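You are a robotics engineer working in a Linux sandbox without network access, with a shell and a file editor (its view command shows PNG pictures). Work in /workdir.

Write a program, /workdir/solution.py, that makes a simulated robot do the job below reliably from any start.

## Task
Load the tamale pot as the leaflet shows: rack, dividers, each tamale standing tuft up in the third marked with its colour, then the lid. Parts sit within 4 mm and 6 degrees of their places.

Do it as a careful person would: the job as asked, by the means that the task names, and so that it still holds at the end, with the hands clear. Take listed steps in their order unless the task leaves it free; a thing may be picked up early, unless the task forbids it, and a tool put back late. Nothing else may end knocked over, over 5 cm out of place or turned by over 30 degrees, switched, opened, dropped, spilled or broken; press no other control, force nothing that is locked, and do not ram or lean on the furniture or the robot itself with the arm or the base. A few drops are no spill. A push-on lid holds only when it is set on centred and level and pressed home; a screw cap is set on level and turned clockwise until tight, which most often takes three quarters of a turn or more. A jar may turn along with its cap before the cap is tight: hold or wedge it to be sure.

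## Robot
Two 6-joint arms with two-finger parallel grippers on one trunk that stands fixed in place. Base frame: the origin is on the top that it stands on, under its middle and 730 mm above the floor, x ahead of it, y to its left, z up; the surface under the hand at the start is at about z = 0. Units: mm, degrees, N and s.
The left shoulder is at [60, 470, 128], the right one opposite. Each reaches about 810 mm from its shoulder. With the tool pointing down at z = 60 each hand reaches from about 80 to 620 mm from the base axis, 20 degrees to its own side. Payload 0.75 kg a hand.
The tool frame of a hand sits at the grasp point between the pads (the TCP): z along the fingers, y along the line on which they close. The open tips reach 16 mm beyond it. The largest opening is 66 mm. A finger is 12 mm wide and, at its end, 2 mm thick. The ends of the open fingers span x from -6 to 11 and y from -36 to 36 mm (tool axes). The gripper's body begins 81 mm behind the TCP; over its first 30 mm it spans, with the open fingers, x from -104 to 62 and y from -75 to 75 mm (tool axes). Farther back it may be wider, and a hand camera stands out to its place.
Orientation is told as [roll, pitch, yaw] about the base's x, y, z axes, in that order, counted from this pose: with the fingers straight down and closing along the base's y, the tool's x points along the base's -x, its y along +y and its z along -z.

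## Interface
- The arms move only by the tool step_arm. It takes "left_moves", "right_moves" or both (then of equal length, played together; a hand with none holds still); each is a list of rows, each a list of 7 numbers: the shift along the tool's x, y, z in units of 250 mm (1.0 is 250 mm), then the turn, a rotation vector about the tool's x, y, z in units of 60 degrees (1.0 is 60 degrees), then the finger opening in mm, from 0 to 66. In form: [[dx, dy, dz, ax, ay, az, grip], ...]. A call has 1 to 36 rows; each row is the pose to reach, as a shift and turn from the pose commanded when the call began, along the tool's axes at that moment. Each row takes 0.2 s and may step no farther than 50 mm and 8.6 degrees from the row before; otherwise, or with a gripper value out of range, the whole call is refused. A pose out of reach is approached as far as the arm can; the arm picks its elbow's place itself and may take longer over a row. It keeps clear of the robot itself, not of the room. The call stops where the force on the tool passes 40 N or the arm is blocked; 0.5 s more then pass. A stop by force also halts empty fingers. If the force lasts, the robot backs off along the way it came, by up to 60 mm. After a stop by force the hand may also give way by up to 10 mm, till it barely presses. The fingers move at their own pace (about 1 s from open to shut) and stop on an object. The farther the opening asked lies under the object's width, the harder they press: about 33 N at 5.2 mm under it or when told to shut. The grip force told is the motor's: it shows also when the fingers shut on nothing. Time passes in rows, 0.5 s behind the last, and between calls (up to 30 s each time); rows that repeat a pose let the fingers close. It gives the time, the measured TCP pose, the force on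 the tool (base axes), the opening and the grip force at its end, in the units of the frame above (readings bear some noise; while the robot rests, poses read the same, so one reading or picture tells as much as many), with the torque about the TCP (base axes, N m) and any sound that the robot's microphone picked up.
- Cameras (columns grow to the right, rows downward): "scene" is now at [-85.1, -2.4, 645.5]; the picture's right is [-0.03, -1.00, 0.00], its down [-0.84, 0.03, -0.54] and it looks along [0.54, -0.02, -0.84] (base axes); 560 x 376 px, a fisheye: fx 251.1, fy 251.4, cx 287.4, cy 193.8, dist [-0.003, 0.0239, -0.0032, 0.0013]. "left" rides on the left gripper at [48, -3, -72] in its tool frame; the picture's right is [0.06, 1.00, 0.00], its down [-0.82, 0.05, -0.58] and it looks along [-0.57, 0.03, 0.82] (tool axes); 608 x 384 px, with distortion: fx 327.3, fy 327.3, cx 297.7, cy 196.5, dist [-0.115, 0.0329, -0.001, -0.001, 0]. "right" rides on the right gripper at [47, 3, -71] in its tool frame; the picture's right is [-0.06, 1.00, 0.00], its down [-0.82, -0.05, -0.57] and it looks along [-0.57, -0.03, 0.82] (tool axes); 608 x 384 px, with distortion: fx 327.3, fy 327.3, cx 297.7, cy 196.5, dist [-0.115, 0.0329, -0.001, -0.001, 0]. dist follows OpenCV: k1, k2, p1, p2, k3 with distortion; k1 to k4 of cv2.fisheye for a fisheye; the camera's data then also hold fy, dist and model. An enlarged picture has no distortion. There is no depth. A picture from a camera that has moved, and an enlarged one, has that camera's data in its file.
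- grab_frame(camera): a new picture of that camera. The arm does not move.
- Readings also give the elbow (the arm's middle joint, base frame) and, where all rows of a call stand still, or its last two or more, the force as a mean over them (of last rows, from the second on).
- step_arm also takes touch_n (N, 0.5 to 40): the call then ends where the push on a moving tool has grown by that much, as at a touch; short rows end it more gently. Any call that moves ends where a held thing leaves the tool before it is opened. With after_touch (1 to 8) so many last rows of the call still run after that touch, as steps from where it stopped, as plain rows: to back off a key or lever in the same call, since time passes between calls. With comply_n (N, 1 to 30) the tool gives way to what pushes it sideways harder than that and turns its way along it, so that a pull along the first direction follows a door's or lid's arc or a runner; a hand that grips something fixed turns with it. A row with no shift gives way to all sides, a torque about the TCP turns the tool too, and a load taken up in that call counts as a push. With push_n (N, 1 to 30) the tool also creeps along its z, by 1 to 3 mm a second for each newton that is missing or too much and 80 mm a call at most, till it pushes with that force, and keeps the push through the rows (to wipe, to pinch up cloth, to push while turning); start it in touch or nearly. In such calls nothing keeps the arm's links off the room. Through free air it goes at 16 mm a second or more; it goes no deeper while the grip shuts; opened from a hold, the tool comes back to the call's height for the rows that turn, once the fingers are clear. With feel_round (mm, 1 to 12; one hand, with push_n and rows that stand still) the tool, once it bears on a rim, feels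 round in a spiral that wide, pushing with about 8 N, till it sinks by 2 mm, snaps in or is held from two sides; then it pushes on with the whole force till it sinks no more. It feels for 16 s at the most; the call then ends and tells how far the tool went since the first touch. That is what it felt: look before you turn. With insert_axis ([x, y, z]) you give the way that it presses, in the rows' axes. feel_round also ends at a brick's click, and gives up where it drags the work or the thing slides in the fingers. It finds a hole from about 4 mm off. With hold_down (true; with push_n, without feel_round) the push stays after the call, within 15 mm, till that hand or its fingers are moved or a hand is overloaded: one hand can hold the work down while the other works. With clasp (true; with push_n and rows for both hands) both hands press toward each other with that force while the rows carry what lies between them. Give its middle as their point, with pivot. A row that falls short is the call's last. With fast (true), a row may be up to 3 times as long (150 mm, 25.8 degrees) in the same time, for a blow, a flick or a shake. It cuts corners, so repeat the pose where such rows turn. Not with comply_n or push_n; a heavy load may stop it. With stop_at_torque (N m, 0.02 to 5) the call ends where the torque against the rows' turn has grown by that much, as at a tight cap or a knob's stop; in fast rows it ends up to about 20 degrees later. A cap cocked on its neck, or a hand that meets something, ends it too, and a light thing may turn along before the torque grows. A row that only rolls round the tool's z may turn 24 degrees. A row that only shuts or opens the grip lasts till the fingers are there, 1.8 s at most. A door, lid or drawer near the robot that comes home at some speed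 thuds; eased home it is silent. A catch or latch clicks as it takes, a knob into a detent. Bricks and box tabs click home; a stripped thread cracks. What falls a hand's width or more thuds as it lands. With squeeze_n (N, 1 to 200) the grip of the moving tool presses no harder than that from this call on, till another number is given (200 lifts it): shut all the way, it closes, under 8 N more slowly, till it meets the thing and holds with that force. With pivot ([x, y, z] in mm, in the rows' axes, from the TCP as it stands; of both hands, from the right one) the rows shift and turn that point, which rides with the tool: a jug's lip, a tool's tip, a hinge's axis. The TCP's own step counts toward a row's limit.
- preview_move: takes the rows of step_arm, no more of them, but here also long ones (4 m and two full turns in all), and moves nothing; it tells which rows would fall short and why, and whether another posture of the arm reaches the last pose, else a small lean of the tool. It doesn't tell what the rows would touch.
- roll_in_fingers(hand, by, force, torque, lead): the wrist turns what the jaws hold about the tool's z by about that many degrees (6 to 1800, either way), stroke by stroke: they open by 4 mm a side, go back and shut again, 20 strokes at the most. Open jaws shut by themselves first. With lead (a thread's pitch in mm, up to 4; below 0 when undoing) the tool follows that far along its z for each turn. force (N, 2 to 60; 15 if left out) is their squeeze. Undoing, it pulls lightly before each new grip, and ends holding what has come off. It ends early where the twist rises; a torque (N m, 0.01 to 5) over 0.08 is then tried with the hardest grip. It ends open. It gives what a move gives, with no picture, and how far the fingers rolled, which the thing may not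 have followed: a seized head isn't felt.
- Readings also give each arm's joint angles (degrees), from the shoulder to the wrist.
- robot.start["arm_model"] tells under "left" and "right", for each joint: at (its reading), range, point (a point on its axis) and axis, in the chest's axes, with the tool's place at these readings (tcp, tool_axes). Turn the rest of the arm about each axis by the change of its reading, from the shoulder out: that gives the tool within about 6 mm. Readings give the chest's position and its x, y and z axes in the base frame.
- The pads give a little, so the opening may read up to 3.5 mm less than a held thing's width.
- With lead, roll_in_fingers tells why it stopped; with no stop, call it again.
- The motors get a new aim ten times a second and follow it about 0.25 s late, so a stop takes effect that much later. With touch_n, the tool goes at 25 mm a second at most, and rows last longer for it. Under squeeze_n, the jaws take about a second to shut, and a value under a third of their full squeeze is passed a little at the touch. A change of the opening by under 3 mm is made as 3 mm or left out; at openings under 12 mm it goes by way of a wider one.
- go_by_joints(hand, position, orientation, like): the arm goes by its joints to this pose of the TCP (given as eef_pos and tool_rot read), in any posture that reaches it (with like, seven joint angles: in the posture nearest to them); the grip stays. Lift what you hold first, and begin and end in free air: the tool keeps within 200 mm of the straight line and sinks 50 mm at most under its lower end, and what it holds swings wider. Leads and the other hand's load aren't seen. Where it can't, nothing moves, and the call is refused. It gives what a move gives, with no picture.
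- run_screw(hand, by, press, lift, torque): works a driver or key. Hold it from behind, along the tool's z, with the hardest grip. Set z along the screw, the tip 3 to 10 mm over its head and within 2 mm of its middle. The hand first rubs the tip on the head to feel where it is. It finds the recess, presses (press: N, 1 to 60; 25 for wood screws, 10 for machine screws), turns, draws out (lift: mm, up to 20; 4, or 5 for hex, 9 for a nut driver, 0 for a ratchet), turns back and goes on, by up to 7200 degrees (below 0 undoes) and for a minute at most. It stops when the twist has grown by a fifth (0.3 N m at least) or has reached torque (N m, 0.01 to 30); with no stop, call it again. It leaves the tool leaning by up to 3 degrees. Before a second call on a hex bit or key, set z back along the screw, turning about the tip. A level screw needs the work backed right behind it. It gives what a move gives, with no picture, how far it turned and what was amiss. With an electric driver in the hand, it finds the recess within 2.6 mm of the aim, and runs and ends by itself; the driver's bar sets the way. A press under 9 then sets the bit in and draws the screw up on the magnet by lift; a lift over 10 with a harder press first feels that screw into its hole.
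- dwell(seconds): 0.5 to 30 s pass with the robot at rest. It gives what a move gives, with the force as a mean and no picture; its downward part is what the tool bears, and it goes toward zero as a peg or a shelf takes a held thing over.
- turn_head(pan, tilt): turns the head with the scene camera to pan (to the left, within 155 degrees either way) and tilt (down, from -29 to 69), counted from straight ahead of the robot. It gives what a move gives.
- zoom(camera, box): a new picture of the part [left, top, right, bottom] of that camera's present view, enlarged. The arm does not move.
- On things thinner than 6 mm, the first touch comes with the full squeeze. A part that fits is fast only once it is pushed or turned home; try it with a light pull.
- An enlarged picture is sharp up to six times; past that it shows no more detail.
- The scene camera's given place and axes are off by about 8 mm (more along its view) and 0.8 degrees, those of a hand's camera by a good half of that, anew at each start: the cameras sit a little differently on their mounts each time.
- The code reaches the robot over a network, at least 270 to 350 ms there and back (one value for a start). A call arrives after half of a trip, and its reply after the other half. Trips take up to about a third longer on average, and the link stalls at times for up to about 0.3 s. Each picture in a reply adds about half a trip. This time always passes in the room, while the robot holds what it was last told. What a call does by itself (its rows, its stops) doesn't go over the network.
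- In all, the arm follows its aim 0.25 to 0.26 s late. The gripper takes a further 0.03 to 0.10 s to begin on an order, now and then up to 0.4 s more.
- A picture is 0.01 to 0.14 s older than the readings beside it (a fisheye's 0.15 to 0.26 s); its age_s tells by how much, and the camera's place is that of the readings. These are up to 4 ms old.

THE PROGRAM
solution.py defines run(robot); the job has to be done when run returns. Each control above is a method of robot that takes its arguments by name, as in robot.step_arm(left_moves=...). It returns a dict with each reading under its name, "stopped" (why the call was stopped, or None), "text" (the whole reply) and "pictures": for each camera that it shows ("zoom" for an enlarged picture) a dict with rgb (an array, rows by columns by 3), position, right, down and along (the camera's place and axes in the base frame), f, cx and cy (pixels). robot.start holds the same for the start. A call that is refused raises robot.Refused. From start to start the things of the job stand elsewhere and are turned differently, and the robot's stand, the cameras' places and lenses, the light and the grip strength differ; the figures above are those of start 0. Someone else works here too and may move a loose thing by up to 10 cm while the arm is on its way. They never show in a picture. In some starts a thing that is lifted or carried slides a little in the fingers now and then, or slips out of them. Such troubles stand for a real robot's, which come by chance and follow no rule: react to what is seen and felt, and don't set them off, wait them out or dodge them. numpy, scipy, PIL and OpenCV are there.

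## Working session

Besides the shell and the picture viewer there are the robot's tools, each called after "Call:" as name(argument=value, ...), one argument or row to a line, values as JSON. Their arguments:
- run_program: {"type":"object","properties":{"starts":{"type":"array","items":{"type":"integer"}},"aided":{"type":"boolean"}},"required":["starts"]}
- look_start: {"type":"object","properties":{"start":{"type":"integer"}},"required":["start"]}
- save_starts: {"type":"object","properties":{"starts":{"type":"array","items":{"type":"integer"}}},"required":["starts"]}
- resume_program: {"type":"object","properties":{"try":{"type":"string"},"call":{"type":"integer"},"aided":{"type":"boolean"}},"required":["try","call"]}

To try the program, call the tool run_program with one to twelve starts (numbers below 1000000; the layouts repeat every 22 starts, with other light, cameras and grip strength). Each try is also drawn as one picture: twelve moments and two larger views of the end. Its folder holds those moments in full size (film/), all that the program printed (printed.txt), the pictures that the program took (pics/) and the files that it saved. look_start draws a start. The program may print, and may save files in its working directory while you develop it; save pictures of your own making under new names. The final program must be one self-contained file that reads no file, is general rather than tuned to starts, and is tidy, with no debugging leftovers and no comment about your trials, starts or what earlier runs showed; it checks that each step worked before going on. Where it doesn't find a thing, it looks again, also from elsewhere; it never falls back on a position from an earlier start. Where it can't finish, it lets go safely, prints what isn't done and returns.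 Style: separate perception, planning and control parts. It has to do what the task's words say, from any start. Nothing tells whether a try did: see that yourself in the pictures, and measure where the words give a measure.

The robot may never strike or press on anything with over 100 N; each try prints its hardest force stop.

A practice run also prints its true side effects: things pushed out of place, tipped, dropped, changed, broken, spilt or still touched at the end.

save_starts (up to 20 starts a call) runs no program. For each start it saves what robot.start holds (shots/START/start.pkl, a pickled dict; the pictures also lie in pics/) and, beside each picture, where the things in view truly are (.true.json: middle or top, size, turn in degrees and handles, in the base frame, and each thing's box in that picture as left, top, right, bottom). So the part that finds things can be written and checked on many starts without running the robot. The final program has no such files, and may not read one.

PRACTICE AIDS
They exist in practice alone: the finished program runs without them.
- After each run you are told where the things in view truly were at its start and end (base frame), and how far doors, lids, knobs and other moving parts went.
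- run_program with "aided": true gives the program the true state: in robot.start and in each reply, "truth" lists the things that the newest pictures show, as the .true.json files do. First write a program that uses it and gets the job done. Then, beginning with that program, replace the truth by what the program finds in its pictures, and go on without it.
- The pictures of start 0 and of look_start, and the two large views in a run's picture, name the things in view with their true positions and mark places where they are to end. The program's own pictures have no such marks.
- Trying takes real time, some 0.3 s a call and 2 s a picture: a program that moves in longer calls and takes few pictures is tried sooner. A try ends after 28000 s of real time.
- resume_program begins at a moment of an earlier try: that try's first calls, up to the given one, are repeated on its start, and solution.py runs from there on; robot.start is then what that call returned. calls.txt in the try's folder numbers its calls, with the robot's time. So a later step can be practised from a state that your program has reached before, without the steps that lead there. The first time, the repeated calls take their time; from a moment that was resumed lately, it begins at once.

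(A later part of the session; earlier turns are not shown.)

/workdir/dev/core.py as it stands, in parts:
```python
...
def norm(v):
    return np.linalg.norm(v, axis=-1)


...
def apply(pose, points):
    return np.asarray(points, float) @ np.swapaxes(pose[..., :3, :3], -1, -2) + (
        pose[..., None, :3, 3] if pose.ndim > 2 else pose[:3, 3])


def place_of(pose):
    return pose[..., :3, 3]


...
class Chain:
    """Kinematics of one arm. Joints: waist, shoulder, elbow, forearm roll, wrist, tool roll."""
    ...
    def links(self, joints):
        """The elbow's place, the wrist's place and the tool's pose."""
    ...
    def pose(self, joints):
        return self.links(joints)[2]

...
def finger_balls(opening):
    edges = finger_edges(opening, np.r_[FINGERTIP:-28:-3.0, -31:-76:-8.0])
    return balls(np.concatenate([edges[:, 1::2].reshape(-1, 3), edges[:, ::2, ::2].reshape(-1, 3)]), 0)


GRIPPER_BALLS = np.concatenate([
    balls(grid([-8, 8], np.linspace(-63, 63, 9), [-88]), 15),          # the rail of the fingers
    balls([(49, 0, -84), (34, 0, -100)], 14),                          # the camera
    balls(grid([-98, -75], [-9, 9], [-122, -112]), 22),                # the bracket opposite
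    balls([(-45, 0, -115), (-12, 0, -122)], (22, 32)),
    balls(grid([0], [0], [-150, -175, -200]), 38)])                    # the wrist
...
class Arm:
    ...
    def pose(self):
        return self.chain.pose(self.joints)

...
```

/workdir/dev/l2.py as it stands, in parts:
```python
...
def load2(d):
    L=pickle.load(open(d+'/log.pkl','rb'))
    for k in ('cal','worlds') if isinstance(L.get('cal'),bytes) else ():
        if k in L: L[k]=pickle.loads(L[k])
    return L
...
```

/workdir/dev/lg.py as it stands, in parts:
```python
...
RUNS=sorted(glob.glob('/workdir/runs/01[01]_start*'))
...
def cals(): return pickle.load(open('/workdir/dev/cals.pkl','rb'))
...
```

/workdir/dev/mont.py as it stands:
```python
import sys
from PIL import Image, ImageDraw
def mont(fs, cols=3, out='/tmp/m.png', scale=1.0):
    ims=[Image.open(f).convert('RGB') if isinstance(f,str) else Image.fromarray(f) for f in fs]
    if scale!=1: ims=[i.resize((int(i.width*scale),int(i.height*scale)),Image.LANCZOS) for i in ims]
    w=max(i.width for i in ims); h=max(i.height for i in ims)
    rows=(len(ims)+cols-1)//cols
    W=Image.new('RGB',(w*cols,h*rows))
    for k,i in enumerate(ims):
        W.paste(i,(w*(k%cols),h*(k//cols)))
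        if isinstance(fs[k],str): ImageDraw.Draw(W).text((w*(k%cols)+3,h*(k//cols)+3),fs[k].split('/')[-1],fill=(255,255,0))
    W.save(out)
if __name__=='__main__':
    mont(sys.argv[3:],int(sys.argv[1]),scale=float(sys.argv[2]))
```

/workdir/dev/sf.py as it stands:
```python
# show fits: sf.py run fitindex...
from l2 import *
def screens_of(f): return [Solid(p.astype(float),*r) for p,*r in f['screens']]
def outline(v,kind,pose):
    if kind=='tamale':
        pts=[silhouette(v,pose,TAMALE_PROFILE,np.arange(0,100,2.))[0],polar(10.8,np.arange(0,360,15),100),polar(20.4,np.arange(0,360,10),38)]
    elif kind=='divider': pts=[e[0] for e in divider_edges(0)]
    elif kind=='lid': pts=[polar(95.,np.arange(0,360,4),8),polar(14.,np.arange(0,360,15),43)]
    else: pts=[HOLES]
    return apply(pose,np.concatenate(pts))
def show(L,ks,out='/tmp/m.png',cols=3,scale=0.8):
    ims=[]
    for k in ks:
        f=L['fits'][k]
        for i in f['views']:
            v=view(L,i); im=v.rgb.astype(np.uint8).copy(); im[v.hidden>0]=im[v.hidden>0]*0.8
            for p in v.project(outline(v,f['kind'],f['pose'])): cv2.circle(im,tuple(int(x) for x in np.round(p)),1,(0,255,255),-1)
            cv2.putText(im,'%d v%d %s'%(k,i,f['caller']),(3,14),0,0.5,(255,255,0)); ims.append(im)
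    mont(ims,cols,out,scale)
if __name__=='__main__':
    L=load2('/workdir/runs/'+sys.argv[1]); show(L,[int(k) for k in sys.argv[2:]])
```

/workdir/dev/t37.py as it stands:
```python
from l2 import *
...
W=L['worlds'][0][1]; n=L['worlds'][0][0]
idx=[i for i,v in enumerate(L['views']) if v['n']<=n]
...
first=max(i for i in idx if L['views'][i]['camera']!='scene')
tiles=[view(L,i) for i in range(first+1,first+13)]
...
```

```bash
cd /workdir && cat src/90_job.py; cat dev/harness.py dev/ed.py dev/p1.py dev/ctx.sh
```

```text
# ======================================================================================
# The job: moving the parts
# ======================================================================================

# The stops on a part's way down into its seat: how far it is drawn in from the wall, and its height.
DESCENTS = {"rack": ((0, 125), (0, 107), (0, 93), (0, 76)), "divider": ((3, 124), (3, 104), (0, 90), (0, 74)),
            "tamale": ((0, 122), (0, 66), (0, 14)), "lid": ((0, 14),)}
ONTO_TABLE = ((0, 15),)
PRESS = 2.0    # how far below its resting place a part is aimed


class Handler:
    """Carries out transfers."""

    def __init__(self, rig, scout):
        self.rig, self.scout, self.world, self.eyes = rig, scout, rig.world, rig.eyes
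        self.plan = self.seen_grasp = None

    def transfer(self, plan):
        self.plan, arm = plan, self.rig.arms[plan.hand]
        self.rig.park(but=arm)
        arm.opening = plan.opening
        self.rig.travel(arm, backed(plan.source @ plan.grasp, STAND_OFF))
        self.scout.track_pot()
        self.take(arm, plan)
        if plan.shape is BY_THE_TUFT:
            self.pull(arm, plan)
        else:
            arm.straight(raised(arm.pose, float(hover_height(self.world, plan.source))), SLOW)
            self.put(arm, plan)
        self.release(arm)
        self.check(arm, plan)

    def take(self, arm, plan):
        """Close in on the part under the eye of the hand's camera, and grip it."""
        part, world, start = plan.part, self.world, arm.pose
        spread = IN_SEAT[part.kind] if world.in_pot(part.pose) else AT_REST["lying" if part.lies else part.kind]
        try:
            for distance in (0.4 * STAND_OFF, 0):
                seen = fit_part([self.eyes.from_hand(arm)], part, [plan.source], spread, 6, world.solids(part))
                if seen is None:
                    raise Trouble(f"the {part.name} is not where it was")
                plan.source = seen
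                arm.straight(backed(seen @ plan.grasp, distance), SLOW)
            arm.settle(plan.source @ plan.grasp, 1.8)
            arm.grip(0, squeeze_n=plan.shape.squeeze)
            if not max(plan.shape.width - 7, 0.3) < arm.width < plan.shape.width + 5:
                raise Trouble(f"the fingers did not get hold of the {part.name}")
        except Trouble:
            world.failed.append(plan.source @ plan.grasp)
            arm.grip(plan.opening)
            arm.straight(start, SLOW)
            raise
        world.loose.remove(part)
        arm.part, arm.grasp = part, inv(plan.source) @ arm.pose

    def holds(self, arm):
        return arm.width > max(self.plan.shape.width / 2 - 1, 0.3)

    def pull(self, arm, plan):
        tool = shift(place_of(plan.target @ plan.grasp - arm.pose) * [1, 1, 0]) @ arm.pose
        for goal in (raised(arm.pose, 6), raised(tool, 6), tool):
            arm.straight(goal, SLOW, free=False)

    def check_hold(self, arm):
        if not self.holds(arm):
            raise Trouble(f"the {arm.part.name} has slipped out of the fingers")

    def measure_load(self, arm):
        """Measure how the part sits in the fingers, and note how the hand's camera alone sees it."""
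        self.check_hold(arm)
        part, solids = arm.part, self.world.solids()
        views = [self.eyes.from_hand(arm), self.eyes.without(arm, self.eyes.zoom(apply(arm.held_pose, 20 * UP), 270))]
        slides = shift(0, 0, PINCH) @ turn("y", [0, -12, 12, -24, 24]) @ shift(0, 0, -PINCH)
        guesses = [raised(arm.pose @ slide @ inv(arm.grasp), -drop) for drop in (0, 9) for slide in slides]
        for some in (views, views[:1]):
            seen = fit_part(some, part, guesses, IN_HAND[part.kind], 7, solids)
            if seen is not None:
                arm.grasp = inv(seen) @ arm.pose
                self.seen_grasp = inv(fitter(part)(views[:1], seen, IN_HAND[part.kind], 7).pose) @ arm.pose
                return
        raise Trouble(f"the {part.name} does not sit in the fingers as it should")

    def has_slid(self, arm):
        """Whether the hand's camera sees the part elsewhere in the fingers than when it was measured."""
        self.check_hold(arm)
        part, view, before = arm.part, self.eyes.from_hand(arm), arm.pose @ inv(self.seen_grasp)
        view.screens = self.world.solids()
        fit, middle = fitter(part)([view], before, IN_HAND[part.kind], 7), apply(before, part.middle)
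        across = np.cross(apply(fit.pose, part.middle) - middle, view.towards(middle))
        return norm(across) > 3.5 or fit.share < 0.3 and part.kind != "divider"

    def target(self, plan):
        """Where the part is to go, with the pot as it stands now."""
        if not plan.seat:
            return plan.target
        place = self.world.pot @ plan.seat.pose
        return min(place @ plan.shape.alike, key=lambda pose: norm(pose[:3, 0] - plan.target[:3, 0]))

    def put(self, arm, plan):
        """Bring the part over its place, measure it there and lower it; where it catches, begin anew."""
        world, part = self.world, plan.part
        hover = float(hover_height(world, plan.target)) + 5
        for _ in range(6):
            above = raised(self.target(plan), hover)
            self.rig.travel(arm, self.showing(arm, above) @ arm.grasp)
            self.measure_load(arm)
            if norm(to_step(inv(plan.grasp) @ arm.grasp) * [0.4, 0.4, 0.4, 1, 1, 1]) > 9:
                target = retarget(world, arm.chain, plan, arm.grasp)
                if target is None:
                    raise Trouble(f"the {part.name} has slid too far in the fingers")
                plan.target, plan.grasp = target, arm.grasp
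                continue
            if part.kind == "divider":
                self.rig.travel(arm, above @ arm.grasp)
            if self.lower(arm, self.target(plan), DESCENTS[part.kind] if plan.seat else ONTO_TABLE):
                return
            arm.straight(raised(arm.pose, place_of(above - arm.held_pose)[2]), SLOW, free=False)
            self.scout.track_pot()
        raise Trouble(f"the {part.name} does not go into its place")

    def showing(self, arm, pose):
        """A pose near the given one in which the scene camera sees a divider's face."""
        if arm.part.kind != "divider" or abs(pose[0, 1]) > 0.5:
            return pose
        middle = shift(place_of(self.world.pot))
        return min(middle @ turn("z", [-60, 60]) @ inv(middle) @ pose,
                   key=lambda turned: np.abs(arm.chain.joints(turned @ arm.grasp)[3:]).sum())

    def lower(self, arm, target, stops):
        """Lower the part stop by stop. Gives whether it came down without catching or sliding."""
        inwards = unit(place_of(self.world.pot - target) * [1, 1, 0])
        for inset, height in (*stops, (0, -PRESS)):
            goal = shift(inset * inwards + height * UP) @ target
            arm.straight(goal @ arm.grasp, SLOW, free=height > 0)
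            lag = place_of(arm.held_pose)[2] - max(place_of(goal)[2], place_of(target)[2])
            if lag > 8 or lag > 4.5 and arm.force[2] > 7:
                return False
            if height > 0:
                arm.settle(goal, 1.5)
                if self.has_slid(arm):
                    return False
        return True

    def release(self, arm):
        """Open the fingers just enough, and back away along them."""
        part = arm.part
        arm.grip(arm.width + SNUG)
        part.pose, arm.part, arm.grasp = arm.held_pose, None, np.eye(4)
        self.world.loose.append(part)
        arm.straight(backed(arm.pose, 0.4 * STAND_OFF), SLOW, free=False)
        arm.opening = max(arm.opening, self.plan.opening)
        arm.straight(backed(arm.pose, 0.6 * STAND_OFF), FAST)

    def check(self, arm, plan):
        """See that the part has stayed where it was put."""
        world, part, place = self.world, plan.part, self.target(plan)
        spread = IN_SEAT[part.kind] if plan.seat else AT_REST["lying" if part.lies else part.kind]
        guess = place if plan.shape is not BY_THE_TUFT else part.pose
        seen = fit_part([self.eyes.from_hand(arm)], part, [guess], spread, 6, world.solids(part))
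        if seen is None:
            raise Trouble(f"the {part.name} is not seen where it was put")
        part.pose = seen
        if plan.seat:
            distance, angle = off_seat(part, place)
            if distance > 7 or angle > 7:
                raise Trouble(f"the {part.name} does not sit right")
            world.loose.remove(part)
            part.pose, plan.seat.part = blend(place, seen, [0.5])[0], part

    def let_go(self):
        """Empty the hand: what it still holds goes back to where it came from."""
        arm = self.plan and self.rig.arms[self.plan.hand]
        if not arm or not arm.part:
            return
        if not self.holds(arm):
            arm.part, arm.grasp = None, np.eye(4)
            return
        source = self.plan.source
        if self.plan.shape is not BY_THE_TUFT:
            self.rig.travel(arm, raised(source, float(hover_height(self.world, source))) @ arm.grasp)
            with contextlib.suppress(Trouble):
                self.measure_load(arm)
            for height in (25, 15, 5, -PRESS):
                arm.straight(raised(source, height) @ arm.grasp, SLOW, free=False)
                if place_of(arm.held_pose - source)[2] > height + 6:
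                    break
        self.release(arm)


class Job:
    """Takes the leaflet's steps in their order, and looks anew after each setback."""

    MOST_SETBACKS, MOST_TRANSFERS = 12, 60

    def __init__(self, robot):
        self.rig = Rig(robot)
        self.world, self.scout = self.rig.world, Scout(self.rig)
        self.handler = Handler(self.rig, self.scout)
        self.transfers = 0

    def begin(self):
        self.rig.park()
        self.scout.locate_pot()
        self.scout.survey(self.scout.calibrate())

    def resume(self):
        self.handler.let_go()
        self.scout.inspect()
        self.scout.survey()

    def load(self):
        """Fill the open seats. The contents are inspected before the lid goes on, and the lid after."""
        world = self.world
        while world.open_seats:
            plan = next_transfer(world, self.rig.chains)
            self.transfers += 1
            if plan is None or self.transfers > self.MOST_TRANSFERS:
                raise Trouble(f"no {world.open_seats[0].name} is within reach")
            if plan.seat:
                plan.seat.visits += 1
            self.handler.transfer(plan)
            if plan.seat and all(seat.kind == "lid" for seat in world.open_seats):
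                self.scout.inspect()

    def run(self):
        for _ in range(self.MOST_SETBACKS):
            try:
                (self.resume if self.world.parts else self.begin)()
                self.load()
                break
            except Trouble as trouble:
                print("Setback:", trouble)
        for step in (self.handler.let_go, self.rig.park):
            with contextlib.suppress(Trouble):
                step()
        left = [seat.name for seat in self.world.seats if not seat.part] if self.world.seats else ["everything"]
        print("Not done, not in place: " + ", ".join(left) if left else "Done: the pot is loaded and the lid is on.")


def run(robot):
    Job(robot).run()


# ---- development harness (not part of the final program) ----
import pickle, time, traceback, os, sys, builtins
LOG = dict(views=[], fits=[], moves=[], worlds=[])
np.set_printoptions(suppress=True, linewidth=220, precision=1)
_out = None
def dbg(*a):
    print(*a, file=_out, flush=True)
class Spy:
    def __init__(self, robot):
        self._r = robot; self.start = robot.start; self.Refused = robot.Refused; self.truth = []; self.n = 0; self.clock = 0; self.last = robot.start
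    def __getattr__(self, name):
        f = getattr(self._r, name)
        def call(**kw):
            self.n += 1
            try: r = f(**kw)
            except self.Refused as e:
                dbg('   [call %d %s refused: %s]' % (self.n, name, str(e)[:200])); raise
            if 'clock' in r: self.clock = r['clock']; self.last = r
            if r.get('pictures'):
                self.truth = r.get('truth') or []
                for k, p in r['pictures'].items():
                    q = dict(p); ok, q['rgb'] = cv2.imencode('.jpg', p['rgb'][..., ::-1], [cv2.IMWRITE_JPEG_QUALITY, 95, cv2.IMWRITE_JPEG_SAMPLING_FACTOR, cv2.IMWRITE_JPEG_SAMPLING_FACTOR_444])
                    LOG['views'].append(dict(n=self.n, camera=kw.get('camera'), kind=k, pic=q, truth=r.get('truth'), width={h: self.last[h + '_grip_width'] for h in ('left', 'right')}))
            if r.get('stopped'): dbg('   [call %d stopped: %s]' % (self.n, r['stopped']))
            for line in r['text'].split('\n'):
                if any(w in line for w in ('sound', 'heard', 'microphone', 'short')): dbg('   [call %d: %s]' % (self.n, line[:200]))
            return r
        return call
POT_TRUE = upright([332, -2, 9], 0)
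MID = dict(rack=54, divider=49, tamale=50, lid=21.5)
def vs_truth(rig, spy, part, pose):
    Q = POT_TRUE @ inv(rig.calibration.pot) @ pose; c = apply(Q, [0, 0, MID[part.kind]])
    T = [t for t in spy.truth if t['name'].endswith(part.kind) and (part.colour or '') in t['name']]
    if not T: return 'at %s no truth' % c
    t = min(T, key=lambda t: norm(c - t['centre']))
    yaw = '' if part.kind in ('tamale', 'lid') else ' dyaw %.1f' % wrap(yaw_of(Q) - t['yaw'] - (90 if part.kind == 'rack' else 0), 120 if part.kind == 'rack' else 180)
    return 'true %s err %s tilt %.1f/%s%s' % (np.array(t['centre']), c - t['centre'], tilt_of(Q), t['tilt'], yaw)
def wrap_method(cls, name, after=None, before=None):
    f = getattr(cls, name)
    def g(self, *a, **k):
        if before: before(self, *a, **k)
        r = f(self, *a, **k)
        if after: after(self, r, *a, **k)
        return r
    setattr(cls, name, g)
def plain(x):
    if isinstance(x, (list, tuple)): return type(x)(plain(y) for y in x)
    if isinstance(x, dict): return {k: plain(v) for k, v in x.items()}
    if isinstance(x, Seat): return dict(kind=x.kind, colour=x.colour, pose=x.pose, part=plain(x.part), visits=x.visits)
    if hasattr(x, '__dict__'): return dict(_cls=type(x).__name__, **{k: plain(v) for k, v in x.__dict__.items()})
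    return x
_run = run
def run(robot):
    global _out, fit_part, fit_pose, fit_pot
    _out = open('debug.txt', 'w'); spy = Spy(robot); LOG['start'] = {k: v for k, v in robot.start.items() if k != 'pictures'}
    J = []; LAST = []
    def at(): return '#%d %.0fs' % (spy.n, spy.clock)
    wrap_method(Rig, '__init__', lambda self, r, *a: J.append(self))
    def placed(self, view, *a):
        if not hasattr(view, 'index'): view.index = len(LOG['views']) - 1
        LOG['views'][view.index]['pose'] = view.pose
    wrap_method(Eyes, 'placed', placed)
    def hand(self, view, arm, *a): LOG['views'][view.index]['hidden'] = cv2.imencode('.png', view.hidden)[1]; LOG['views'][view.index]['tool'] = arm.pose
    wrap_method(Eyes, 'without', hand)
    old, old_pose, old_pot = fit_part, fit_pose, fit_pot
    def fit_pose(*a):
        LAST.append(old_pose(*a)); return LAST[-1]
    def fit_pot(views, guess, *a):
        f = old_pot(views, guess, *a)
        if sys._getframe(1).f_code.co_name != 'sight_pot': dbg(at(), '  pot v%d %d %.2f' % (views[0].index, f.support, f.share), to_step(inv(J[0].calibration.pot) @ f.pose)[[0, 1, 5]])
        return f
    def fit_part(views, part, guesses, spread, rough, screens):
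        LAST.clear(); used = []
        def gs():
            for g in guesses: used.append(g); yield g
        pose = old(views, part, gs(), spread, rough, screens); m = shift(0, 0, MID[part.kind]); guess = used[0]
        f = next((f for f in LAST if f.pose is pose), None) or max(LAST, key=lambda f: f.support * f.share)
        caller = sys._getframe(1).f_code.co_name
        if caller == 'measure_load': caller += str(len(views))
        LOG['fits'].append(dict(n=spy.n, views=[v.index for v in views], kind=part.kind, colour=part.colour, guess=guess, spread=spread, rough=rough, pose=f.pose, ok=pose is not None, share=f.share, support=f.support,
                                pot=J[0].calibration.pot, caller=caller, screens=[(s.pose.astype(np.float32), s.low, s.high, s.halves, s.outer, s.inner) for s in screens]))
        dbg(at(), '  fit%d' % (len(LOG['fits']) - 1), caller, part.name, '%s%d %.2f x%d' % ('' if pose is not None else 'NONE ', f.support, f.share, len(used)), 'd', to_step(inv(guess @ m) @ f.pose @ m), vs_truth(J[0], spy, part, f.pose))
        return pose
    def surveyed(self, r, *a, **k):
        LOG['cal'] = plain(self.calibration); LOG['worlds'].append((spy.n, plain(self.world))); F = POT_TRUE @ inv(self.calibration.pot)
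        dbg(at(), 'SURVEY', '; '.join('%s %s%s' % (p.name, np.round(apply(F @ p.pose, p.middle)).astype(int), ' lies' if tilt_of(p.pose) > 20 else '') for p in self.world.loose), 'MISSING', {s.name for s in self.world.seats if self.world.missing(s.name)} or '-')
    wrap_method(Scout, 'survey', surveyed)
    wrap_method(Scout, 'inspect', lambda self, r: dbg(at(), 'INSPECTED', ''.join('x' if s.part else '.' for s in self.world.seats), [p.name for p in self.world.loose if self.world.in_pot(p.pose)]))
    wrap_method(Handler, 'transfer', None, lambda self, plan: dbg(at(), 'TAKE', plan.part.name, plan.hand, 'PULL' if plan.shape is BY_THE_TUFT else '', 'cost %.1f lean %.0f' % (plan.cost, 180 - tilt_of(plan.grasp)), np.round(place_of(plan.source)), '->', np.round(place_of(plan.target))))
    wrap_method(Handler, 'has_slid', lambda self, r, arm: dbg(at(), '  slid?', r, 'v%d %d %.2f' % (len(LOG['views']) - 1, LAST[-1].support, LAST[-1].share), vs_truth(J[0], spy, arm.part, arm.held_pose)))
    wrap_method(Handler, 'lower', lambda self, r, *a: r or dbg(at(), 'RETRY'))
    wrap_method(Arm, 'grip', lambda self, r, *a, **k: dbg(at(), '  grip', '%.0f' % a[0], k, 'width', self.width, 'force', spy.last[self.name + '_grasp_force']))
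    wrap_method(Arm, 'straight', lambda self, r, goal, *a, **k: dbg(at(), '    straight z %.0f' % goal[2, 3], 'miss', place_of(self.pose - goal), to_step(self.pose @ inv(goal))[3:], 'w', self.width, 'F', self.force))
    wrap_method(Arm, 'follow', lambda self, r, path, speed, free=True: LOG['moves'].append(dict(n=spy.n, hand=self.name, path=(path - self.chain.offsets)[[0, max(len(path) - 2, 0), -1]], aim=self.read_chain.joints(self.aim), read=self.read, bias=self.bias.copy(), free=free, load=self.part and self.part.kind, force=self.force)))
    wrap_method(Rig, 'travel', lambda self, r, arm, goal, *a, **k: dbg(at(), '    travel', arm.name, np.round(place_of(goal)), 'miss', place_of(arm.pose - goal), 'w', arm.width))
    real = builtins.print
    def echo(*a, **k):
        if 'file' not in k: real(at(), '!!', *a, file=_out, flush=True)
        real(*a, **k)
    globals()['print'] = echo
    try:
        (work if 'work' in globals() else _run)(spy)
    except Exception:
        dbg(traceback.format_exc()); real(traceback.format_exc()[-600:])
    finally:
        dbg(at(), 'end')
        with open('log.pkl', 'wb') as f: pickle.dump(LOG, f)
def sub(path, old, new, n=1):
    path='/workdir/'+path
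    s=open(path).read(); assert s.count(old)==n,(path,old,s.count(old)); open(path,'w').write(s.replace(old,new))
def between(path, first, last, new):
    path='/workdir/'+path
    s=open(path).read(); a=s.index(first); b=s.index(last,a) if last else len(s); open(path,'w').write(s[:a]+new+s[b:])
from lg import *
import json
class Old(Chain): pass
C=cals(); cal=C[RUNS[1]]
chains={}
for h,c in cal.chains.items(): c.read_shoulder=c.shoulder; c.offsets=np.zeros(6); chains[h]=c
def truth_of(n):
    T=[]
    for f in glob.glob(f'/workdir/shots/{n}/pics/*.true.json'):
        d=json.load(open(f)); d=d if isinstance(d,list) else d.get('things',d)
        for t in d:
            if not any(u['name']==t['name'] and norm(np.array(u['centre'])-t['centre'])<10 for u in T): T.append(t)
    return T
def world_of(T):
    w=World(robot_solids([c.shoulder for c in chains.values()]),POT_TRUE,dict(pink=180,red=60,green=-60),upright([337,-2,0]))
    w.seats=leaflet_seats(w.thirds)
    for t in T:
        c=np.array(t['centre'],float)
        if 'rack' in t['name']: w.loose.append(Part('rack',upright(c-[0,0,54],t['yaw']+90)))
        elif 'lid' in t['name']: w.loose.append(Part('lid',upright(c-[0,0,21.5])))
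        elif 'divider' in t['name']: w.loose.append(Part('divider',upright(c-[0,0,49]))); w.stands.append(w.loose[-1].pose)
        elif t['name'].endswith('tamale'): w.loose.append(Part('tamale',tamale_truth(t),t['name'].split()[0]))
    for c in COLOURS:
        if w.missing(c+' tamale'): w.loose.append(Part('tamale',shift(470,0,9),c))
    return w
PARK={h:shift(300,sg*560,340)@pointing(sg*20,10) for h,sg in (('left',1),('right',-1))}
def sim(n,verbose=True,noisy=False):
    rng=np.random.default_rng(n); CH={h:c.corrected(rng.normal(0,1,6)*[.7,.5,.5,2.5,2,2.5],rng.normal(0,1,3)*[3,3,1]) if noisy else c for h,c in chains.items()}
    w=world_of(truth_of(n%22)); rng.shuffle(w.loose); q={h:CH[h].joints(PARK[h]) for h in CH}; t00=time.time(); worst=0; moves=0
    while w.open_seats and moves<30:
        t0=time.time(); pl=next_transfer(w,CH); moves+=1
        if not pl: print(n,'NO PLAN',[(p.name,place_of(p.pose)) for p in w.loose]); break
        p=pl.part; ch=CH[pl.hand]; t1=time.time()
        a=pl.source@pl.grasp; b=pl.target@pl.grasp; sh=pl.shape; pull=sh is BY_THE_TUFT
        w1=plan_way(w.solids(),ch,q[pl.hand],backed(a,STAND_OFF),pl.opening)
        load=balls(apply(inv(pl.grasp),sh.balls[:,:3]),sh.balls[:,3])
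        w2=[] if pull else plan_way(w.solids(p),ch,ch.joints(raised(a,35)),raised(b,hover_height(w,pl.target)),sh.width,p,pl.grasp)
        ga=arm_clearance(w.solids(),ch,ch.joints(a)[None],pl.opening)[0]; gb=arm_clearance(w.solids(p),ch,ch.joints(b)[None],sh.width+SNUG)[0]
        def ws(x): return 'NOWAY' if x is None else '/'.join(str(len(l)) for l in x)
        worst=max(worst,pl.cost)
        if verbose or w1 is None or w2 is None or pl.cost>10 or pull or (not pl.seat and (tilt_of(pl.target)>45 or not p.lies)): print(n,'%-12s %-5s %s cost %.1f lean %3.0f roll %.0f op %d'%(p.name,pl.hand,'PULL' if pull else 'seat' if pl.seat else 'lay' if tilt_of(pl.target)>45 else 'stand',pl.cost,180-tilt_of(pl.grasp),np.degrees(np.arcsin(abs(a[2,1]))),pl.opening),np.round(place_of(pl.source)),'%.1f'%ga,'->',np.round(place_of(pl.target)),'%.1f'%gb,ws(w1),ws(w2),'%.1f %.1f'%(t1-t0,time.time()-t1))
        p.pose=pl.target; q[pl.hand]=ch.joints(backed(b,STAND_OFF))
        if pl.seat: w.loose.remove(p); pl.seat.part=p
    print(n,'done %d moves %.0fs worst %.1f failed %d'%(moves,time.time()-t00,worst,len(w.failed)),flush=True)
if __name__=='__main__':
    for n in sys.argv[2:]: sim(int(n),sys.argv[1]=='v',int(n)>=22)
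#!/bin/bash
# ctx.sh run from to
awk -v a=$2 -v b=$3 '/^#/{n=substr($1,2)+0} n>=a && n<=b' /workdir/runs/$1/debug.txt | cut -c1-${4:-190}
```

```bash
cd /workdir && ls shots | tr '\n' ' '; ls shots/0/pics; python3 - <<'E'
import cv2, numpy as np, glob
ims=[]
for n in range(0,20):
    f=glob.glob(f'/workdir/shots/{n}/pics/*scene.png')[0]
    im=cv2.imread(f)[20:260,380:560]
    im=cv2.resize(im,None,fx=1.5,fy=1.5)
    cv2.putText(im,str(n),(5,20),0,0.7,(0,255,255),2)
    ims.append(im)
cv2.imwrite('/tmp/m.png',np.vstack([np.hstack(ims[k:k+7]+[np.zeros_like(ims[0])]*(7-len(ims[k:k+7]))) for k in (0,7,14)]))
E
```

```text
0 1 10 11 12 13 14 15 16 17 18 19 2 20 21 22 23 24 25 26 27 28 29 3 30 31 32 33 34 35 36 37 38 39 4 5 6 7 8 9 000_left.json
000_left.png
000_left.true.json
000_right.json
000_right.png
000_right.true.json
000_scene.json
000_scene.png
000_scene.true.json
```

View /tmp/m.png

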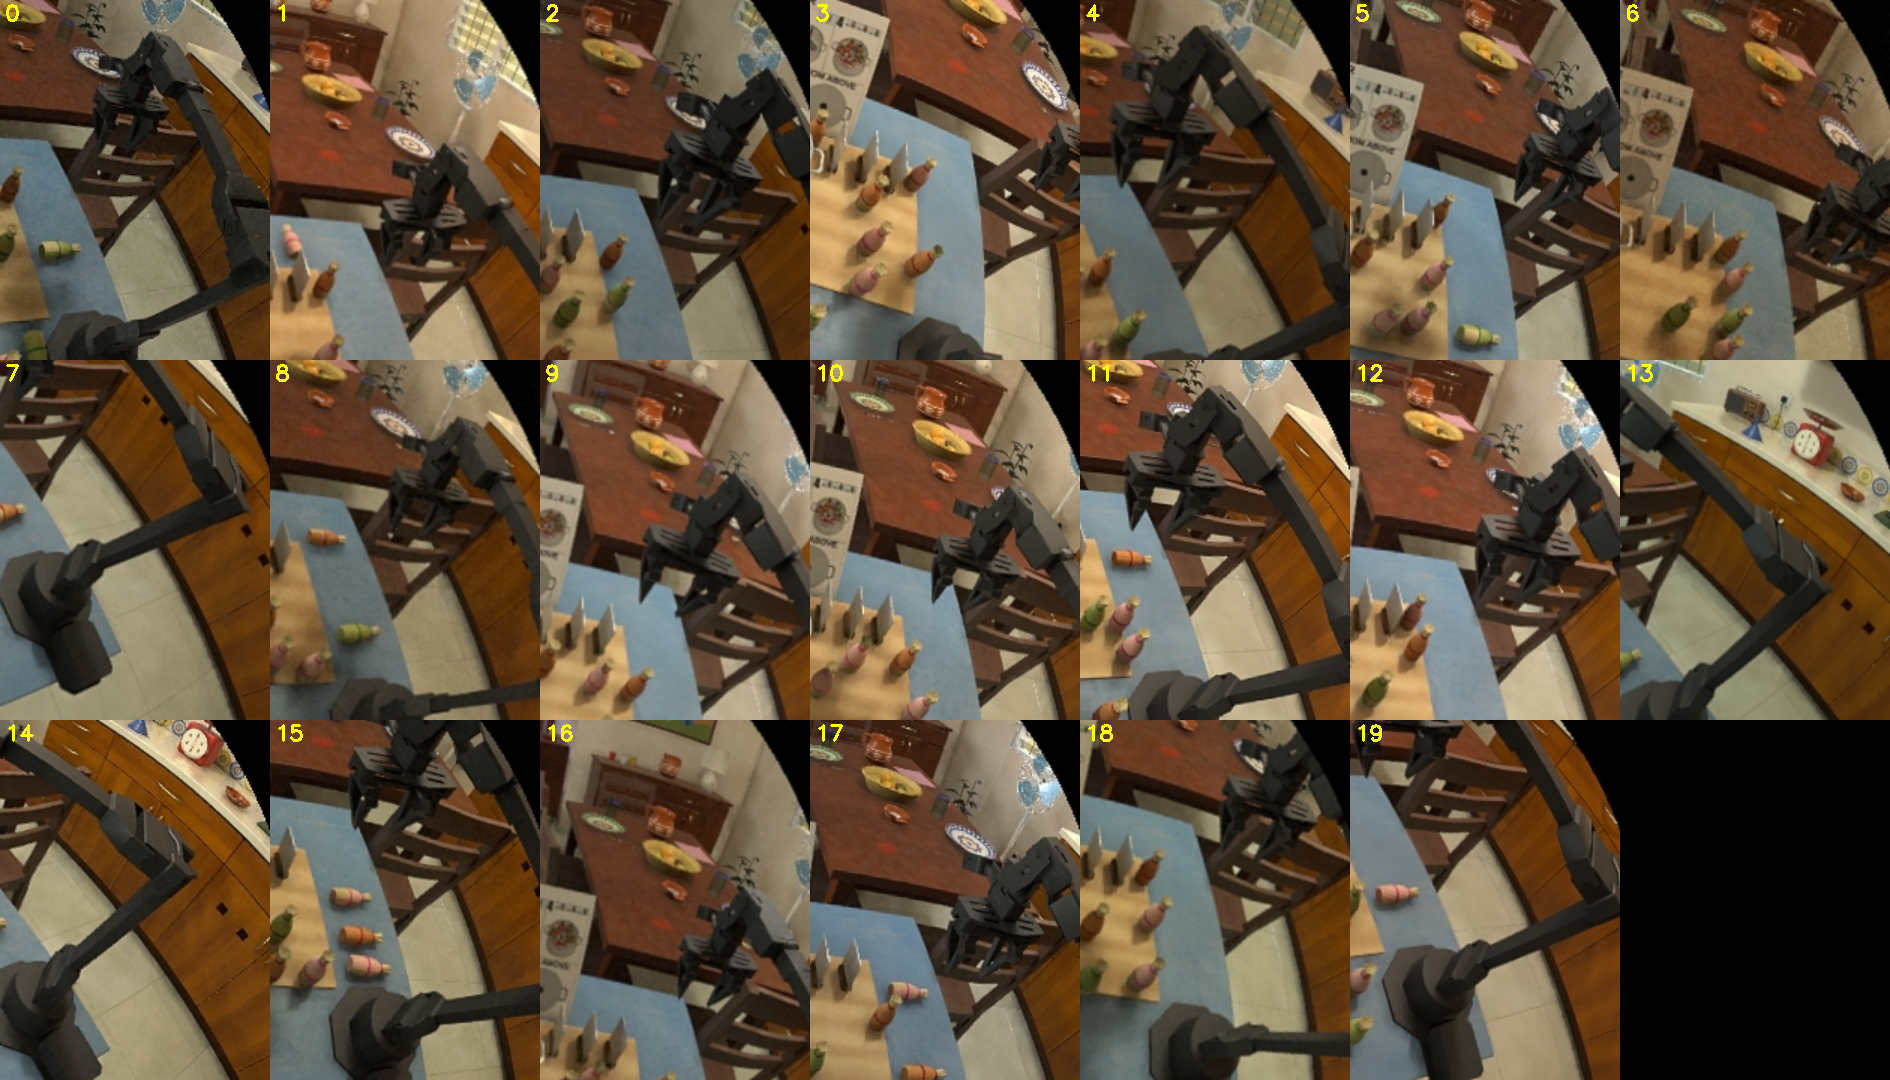

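```bash
cd /workdir && cat dev/lg.py | head -60; cat dev/l2.py; grep -n "robot's body\|short" runs/019_start{7,13}/debug.txt | cut -c1-260
```

```text
import sys, pickle, glob, time
sys.path.insert(0,'/workdir/dev')
from core import *
from mont import mont
np.set_printoptions(suppress=True, linewidth=200, precision=2)
RUNS=sorted(glob.glob('/workdir/runs/01[01]_start*'))
def load(d):
    L=pickle.load(open(d+'/log.pkl','rb'))
    for v in L['views']:
        v['pic']=dict(v['pic']); v['pic']['rgb']=cv2.imdecode(v['pic']['rgb'],1)
    return L
def setup(L):
    s=L['start']; hands=('left','right')
    chains={h:Chain(s['arm_model'][h],np.array(s['chest position'])) for h in hands}
    mounts={h:inv(read_pose(s,h))@told_pose(s['pictures'][h]) for h in hands}
    return Calibration(chains,mounts)
def mk(cal,v):
    w=View(v["camera"],v["pic"]); w.pose=cal.camera_pose(v["camera"],w.told); return w
def dots(img,px,col=(255,255,0),k=1):
    for p in np.round(np.asarray(px).reshape(-1,2)*k+(k-1)/2).astype(int):
        if 0<=p[0]<img.shape[1] and 0<=p[1]<img.shape[0]: img[p[1],p[0]]=col
    return img
POT_TRUE=upright([332,-2,9],0)
def cals(): return pickle.load(open('/workdir/dev/cals.pkl','rb'))
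def all_truth(L):
    T=[]
    for tr in [L['start'].get('truth')]+[v['truth'] for v in L['views']]:
        for t in tr or []:
            if not any(u['name']==t['name'] and norm(np.array(u['centre'])-t['centre'])<10 for u in T): T.append(t)
    return T
def tamale_truth(t):
    c=np.array(t['centre'],float)
    if t['tilt']<45: return shift(c-[0,0,50])
    a=t['yaw']+90; want=-90 if c[1]<-440 and c[0]<560 else (180 if c[0]<200 else 0)
    if abs(wrap(a-want))>90: a+=180
    return shift(c)@turn('z',a)@turn('y',90)@shift(0,0,-50)
from lg import *
def load2(d):
    L=pickle.load(open(d+'/log.pkl','rb'))
    for k in ('cal','worlds') if isinstance(L.get('cal'),bytes) else ():
        if k in L: L[k]=pickle.loads(L[k])
    return L
def view(L,i):
    v=L['views'][i]; p=dict(v['pic']); p['rgb']=cv2.imdecode(p['rgb'],1)[...,::-1]
    w=View(v['camera'],p); w.pose=v.get('pose',w.told)
    if 'hidden' in v: w.hidden=cv2.imdecode(v['hidden'],0)
    w.truth=v['truth']; w.n=v['n']; return w
MID=dict(rack=54,divider=49,tamale=50,lid=21.5)
def centre_true(f,pose): return apply(POT_TRUE@inv(f['pot'])@pose,[0,0,MID[f['kind']]])
def nearest(truth,kind,colour,c):
    T=[t for t in truth or [] if t['name'].endswith(kind) and (colour or '') in t['name']]
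    return min(T,key=lambda t:norm(c-t['centre'])) if T else None
runs/019_start7/debug.txt:342:   [call 428: left hand out of reach, approached as far as the arm can: row 3 (row 3: the arm would meet the robot's body; short by 8.0 mm and 0.0 degrees)]
runs/019_start7/debug.txt:372:   [call 466: left hand out of reach, approached as far as the arm can: row 4 (row 4: the arm would meet the robot's body; short by 5.0 mm and 0.0 degrees)]
runs/019_start13/debug.txt:316:   [call 404: right hand out of reach, approached as far as the arm can: row 3 (row 3: the arm would meet the robot's body; short by 4.0 mm and 0.0 degrees)]
```

```bash
cd /workdir && cat dev/t37.py; cat dev/t45.py; grep -l "robot's body" runs/*/debug.txt
```

```text
from l2 import *
import resource, tracemalloc
rss('import')
L=load2('/workdir/runs/'+sys.argv[1]); rss('log')
W=L['worlds'][0][1]; n=L['worlds'][0][0]
idx=[i for i,v in enumerate(L['views']) if v['n']<=n]
hand=[view(L,i) for i in idx if L['views'][i]['camera']!='scene']
first=max(i for i in idx if L['views'][i]['camera']!='scene')
tiles=[view(L,i) for i in range(first+1,first+13)]
print([tuple(t.size) for t in tiles[:3]],len(hand)); rss('views')
r=[find_rack(v, shift(*m[:2], 6), 170, np.arange(0, 120, 4)) for v,m in zip(tiles,TILES)]; rss('rack')
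r=[find_lid(v, shift(*m[:2], 9), 170) for v,m in zip(tiles,TILES)]; rss('lid')
r=[find_dividers(v, W['board'], m, 145) for v,m in zip(tiles,TILES)]; rss('div')
for c in COLOURS: r=find_tamales(tiles,c,W['pot'],W['board'],[],3); rss(c+str(len(r)))
for c in COLOURS: r=find_tamales(tiles+hand,c,W['pot'],W['board'],[],3); rss(c+str(len(r)))
from sf import *
import collections
S=collections.defaultdict(list)
for d in sorted(glob.glob('/workdir/runs/01[589]_start*/log.pkl')):
    L=load2(d[:-8]); run=d.split('/')[-2]
    items=[]
    n,W=L['worlds'][0]; idx=[i for i,v in enumerate(L['views']) if v['n']<=n]
    hands=[i for i in idx if L['views'][i]['camera']!='scene']; first=hands[15] if len(hands)>=16 else hands[-1]
    tiles=[view(L,i) for i in range(first+1,first+13)]
    for p in W['loose']:
        if p['kind']=='tamale':
            v=min(tiles,key=lambda v:norm(v.project(apply(p['pose'],50*UP))-280)); c=apply(POT_TRUE@inv(W['pot'])@p['pose'],50*UP)
            t=nearest(v.truth,'tamale',None,c)
            if t and norm(c-t['centre'])<10: items.append(('tile',[v],p['pose'],t['name'].split()[0],-1))
    for k,f in enumerate(L['fits']):
        if f['kind']=='tamale' and f['ok']:
            vs=[view(L,i) for i in f['views']]
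            for v in vs: v.screens=screens_of(f)
            items.append((f['caller'],vs,f['pose'],f['colour'],k))
    for where,vs,pose,colour,k in items:
        vt=colour_votes(vs,pose); own=vt.pop(colour); S[where].append((own,max(vt.values()),run,k,colour))
for w,A in S.items():
    A.sort(key=lambda a:(a[0]+1)/(a[1]+1)); print(w,len(A),[('%.1f/%.1f'%a[:2],*a[2:]) for a in A[:4]], 'own',np.percentile([a[0] for a in A],[0,2,50]))
runs/012_start1/debug.txt
runs/013_start2/debug.txt
runs/015_start3/debug.txt
runs/019_start13/debug.txt
runs/019_start7/debug.txt
```

```bash
cd /workdir && export OMP_NUM_THREADS=1; dev/ctx.sh 019_start7 420 432; dev/ctx.sh 019_start7 458 470; dev/ctx.sh 019_start13 396 408; grep -E "^ *(428|466) " runs/019_start7/calls.txt | cut -c1-600; cat > dev/t46.py <<'E'
from l2 import *
cal=cals()[RUNS[1]]
for run,calls in (('019_start7',(428,466)),('019_start13',(404,))):
    L=load2('/workdir/runs/'+run)
    for n in calls:
        ms=[m for m in L['moves'] if abs(m['n']-n)<=3]
        for m in ms:
            ch=Chain(L['start']['arm_model'][m['hand']],np.array(L['start']['chest position']))
            P=ch.pose(m['aim']); el,wr,_=ch.links(m['aim'])
            G=apply(P,GRIPPER_BALLS[:,:3]); F=apply(P,finger_balls(50)[:,:3])
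            print(run,n,m['n'],m['hand'],'tcp',place_of(P),'z',P[:3,2],'x',P[:3,0],'wrist',wr)
            for name,c in (('pole',np.zeros(2)),('foot',ch.shoulder[:2])):
                d=norm(G[:,:2]-c)-GRIPPER_BALLS[:,3]; k=d.argmin(); df=norm(F[:,:2]-c); j=df.argmin()
                print('    ',name,'ball',k,'d %.0f z %.0f'%(d[k],G[k,2]),' finger d %.0f z %.0f'%(df[j],F[j,2]))
E
cd dev && python3 t46.py
```

```text
#421 636s     travel right [ 300. -560.  340.] miss [ 0.  -0.1  0.3] w 45.1
#423 641s     travel left [58. 99. 93.] miss [-0.  -0.4  0.1] w 45.4
#424 641s   pot v154 151 0.94 [0.9 0.4 0.3]
#425 641s   fit57 take pink tamale 83 0.90 x1 d [-0.9 -3.8  2.5 -0.6 -0.8 -0. ] true [82. 70. 19.] err [-2.4 -3.3  0.9] tilt 91.2/90
#426 644s     straight z 54 miss [-0.1 -2.8  2.3] [-0.5  0.   0.1] w 45.4 F [-0.2  3.1  1.9]
#427 644s   fit58 take pink tamale 68 0.74 x1 d [ 0.9 -0.3  0.6 -0.5  0.1 -0. ] true [82. 70. 19.] err [-3.1 -3.4  1.8] tilt 91.3/90
   [call 428: left hand out of reach, approached as far as the arm can: row 3 (row 3: the arm would meet the robot's body; short by 8.0 mm and 0.0 degrees)]
#429 648s   grip 45 {} width 45.4 force 0.0
#430 650s     straight z 93 miss [-1.4  0.6 -4.8] [ 0.6 -0.3  0.1] w 45.4 F [-0.4  0.  -3.9]
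#430 650s !! Setback: the left arm did not get through: out of reach
#432 656s     travel left [300. 560. 340.] miss [ 0.1 -0.3  0.8] w 45.4
#458 682s   fit70 confirm lid 77 0.95 x1 d [ 6.5  4.1  1.2  0.3 -0.3 -0. ] true [492. 359.  31.] err [-2.1 -0.9  0.6] tilt 0.4/0
#458 682s SURVEY lid [490 358  32]; pink tamale [82 71 19] lies MISSING -
#458 682s TAKE pink tamale left PULL cost 13.3 lean 130 [134.  75.  20.] -> [ 84. 162.  20.]
#461 697s     travel left [95. 95. 76.] miss [-0.3  0.2 -0.7] w 45.4
#462 697s   pot v175 153 0.96 [0.8 0.4 0.3]
#463 697s   fit71 take pink tamale 89 0.97 x1 d [ 2.8 -3.   1.3 -0.1 -1.8 -0. ] true [82. 70. 19.] err [-1.3 -1.2  4.1] tilt 91.9/90
#464 700s     straight z 49 miss [ 0.3 -0.4  0.5] [-0.2 -0.2  0.1] w 45.4 F [0.3 0.2 2.6]
#465 700s   fit72 take pink tamale 74 0.80 x1 d [-1.7 -0.4  1.2 -0.4 -0.6 -0. ] true [82. 70. 19.] err [-2.4 -2.3  2.6] tilt 92.6/90
   [call 466: left hand out of reach, approached as far as the arm can: row 4 (row 4: the arm would meet the robot's body; short by 5.0 mm and 0.0 degrees)]
#467 704s   grip 45 {} width 45.4 force 0.0
#468 706s     straight z 76 miss [-0.9  2.4 -5.3] [ 0.8  0.1 -0. ] w 45.4 F [-0.4 -1.2 -4. ]
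#468 706s !! Setback: the left arm did not get through: out of reach
#396 614s     straight z 95 miss [-1.  -1.   0.1] [-0.2 -0.1 -0.1] w 62.9 F [ 0.8 -0.1 -4. ]
#397 614s   fit52 check red tamale 86 0.97 x1 d [-2.  -0.3 -3.  -0.7  1.2 -0. ] true [ 447. -479.   19.] err [1.  1.4 2.4] tilt 91.2/90
#397 614s TAKE green tamale right  cost 6.9 lean 50 [ 230. -414.   19.] -> [ 330. -480.    0.]
#399 619s     travel right [ 239. -509.   77.] miss [ 0.9 -1.5  0.9] w 62.9
#400 619s   pot v145 149 0.93 [-0.  -0.   0.4]
#401 619s   fit53 take green tamale 83 0.90 x1 d [ 1.7  1.5  0.9  0.1  0.6 -0. ] true [ 229. -466.   19.] err [-0.2  0.3 -1.8] tilt 90.8/90
#402 622s     straight z 43 miss [ 0.5 -1.  -0.3] [-0.1  0.   0. ] w 62.9 F [ 0.4 -0.5  3.4]
#403 622s   fit54 take green tamale 83 0.90 x1 d [-0.7  0.  -0.   0.1  0.9 -0. ] true [ 229. -466.   19.] err [-0.   0.3 -1.2] tilt 91.6/90
   [call 404: right hand out of reach, approached as far as the arm can: row 3 (row 3: the arm would meet the robot's body; short by 4.0 mm and 0.0 degrees)]
#405 625s   grip 63 {} width 62.9 force 0.0
#406 628s     straight z 77 miss [-2.8  2.3 -2. ] [0.4 0.8 0.4] w 62.9 F [ 0.2  0.  -4.1]
#406 628s !! Setback: the right arm did not get through: out of reach
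#408 632s     travel right [ 300. -560.  340.] miss [-0.5  0.3 -0.6] w 62.9
428 646.5 s step_arm
466 702.5 s step_arm
019_start7 428 426 left tcp [46.2  71.34 70.1 ] z [-0.18 -0.41 -0.9 ] x [-0.98  0.06  0.17] wrist [ 81.85 152.44 249.09]
     pole ball 9 d 59 z 176  finger d 52 z 139
     foot ball 32 d 280 z 249  finger d 320 z 115
019_start7 428 430 left tcp [ 56.14  91.2  116.47] z [-0.19 -0.42 -0.89] x [-0.98  0.07  0.18] wrist [ 94.47 174.62 293.83]
     pole ball 9 d 82 z 223  finger d 76 z 186
     foot ball 32 d 259 z 294  finger d 299 z 160
019_start7 466 464 left tcp [71.35 68.68 64.75] z [-0.61 -0.38 -0.7 ] x [-0.79  0.24  0.56] wrist [192.53 145.38 203.73]
     pole ball 9 d 116 z 159  finger d 69 z 69
     foot ball 17 d 299 z 102  finger d 323 z 101
019_start7 466 468 left tcp [102.95  80.91 103.53] z [-0.62 -0.39 -0.68] x [-0.78  0.28  0.56] wrist [227.03 159.67 238.75]
     pole ball 9 d 151 z 198  finger d 102 z 109
     foot ball 17 d 295 z 137  finger d 316 z 137
019_start13 404 402 right tcp [ 228.6  -481.63   40.57] z [-0.16  0.64 -0.75] x [0.12 0.77 0.63] wrist [ 259.92 -609.75  190.53]
     pole ball 18 d 542 z 134  finger d 507 z 38
     foot ball 9 d 122 z 124  finger d 129 z 104
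019_start13 404 406 right tcp [ 236.86 -514.37   80.8 ] z [-0.14  0.61 -0.78] x [0.11 0.79 0.6 ] wrist [ 264.77 -636.73  236.16]
     pole ball 18 d 571 z 176  finger d 540 z 77
     foot ball 9 d 143 z 165  finger d 144 z 143
```

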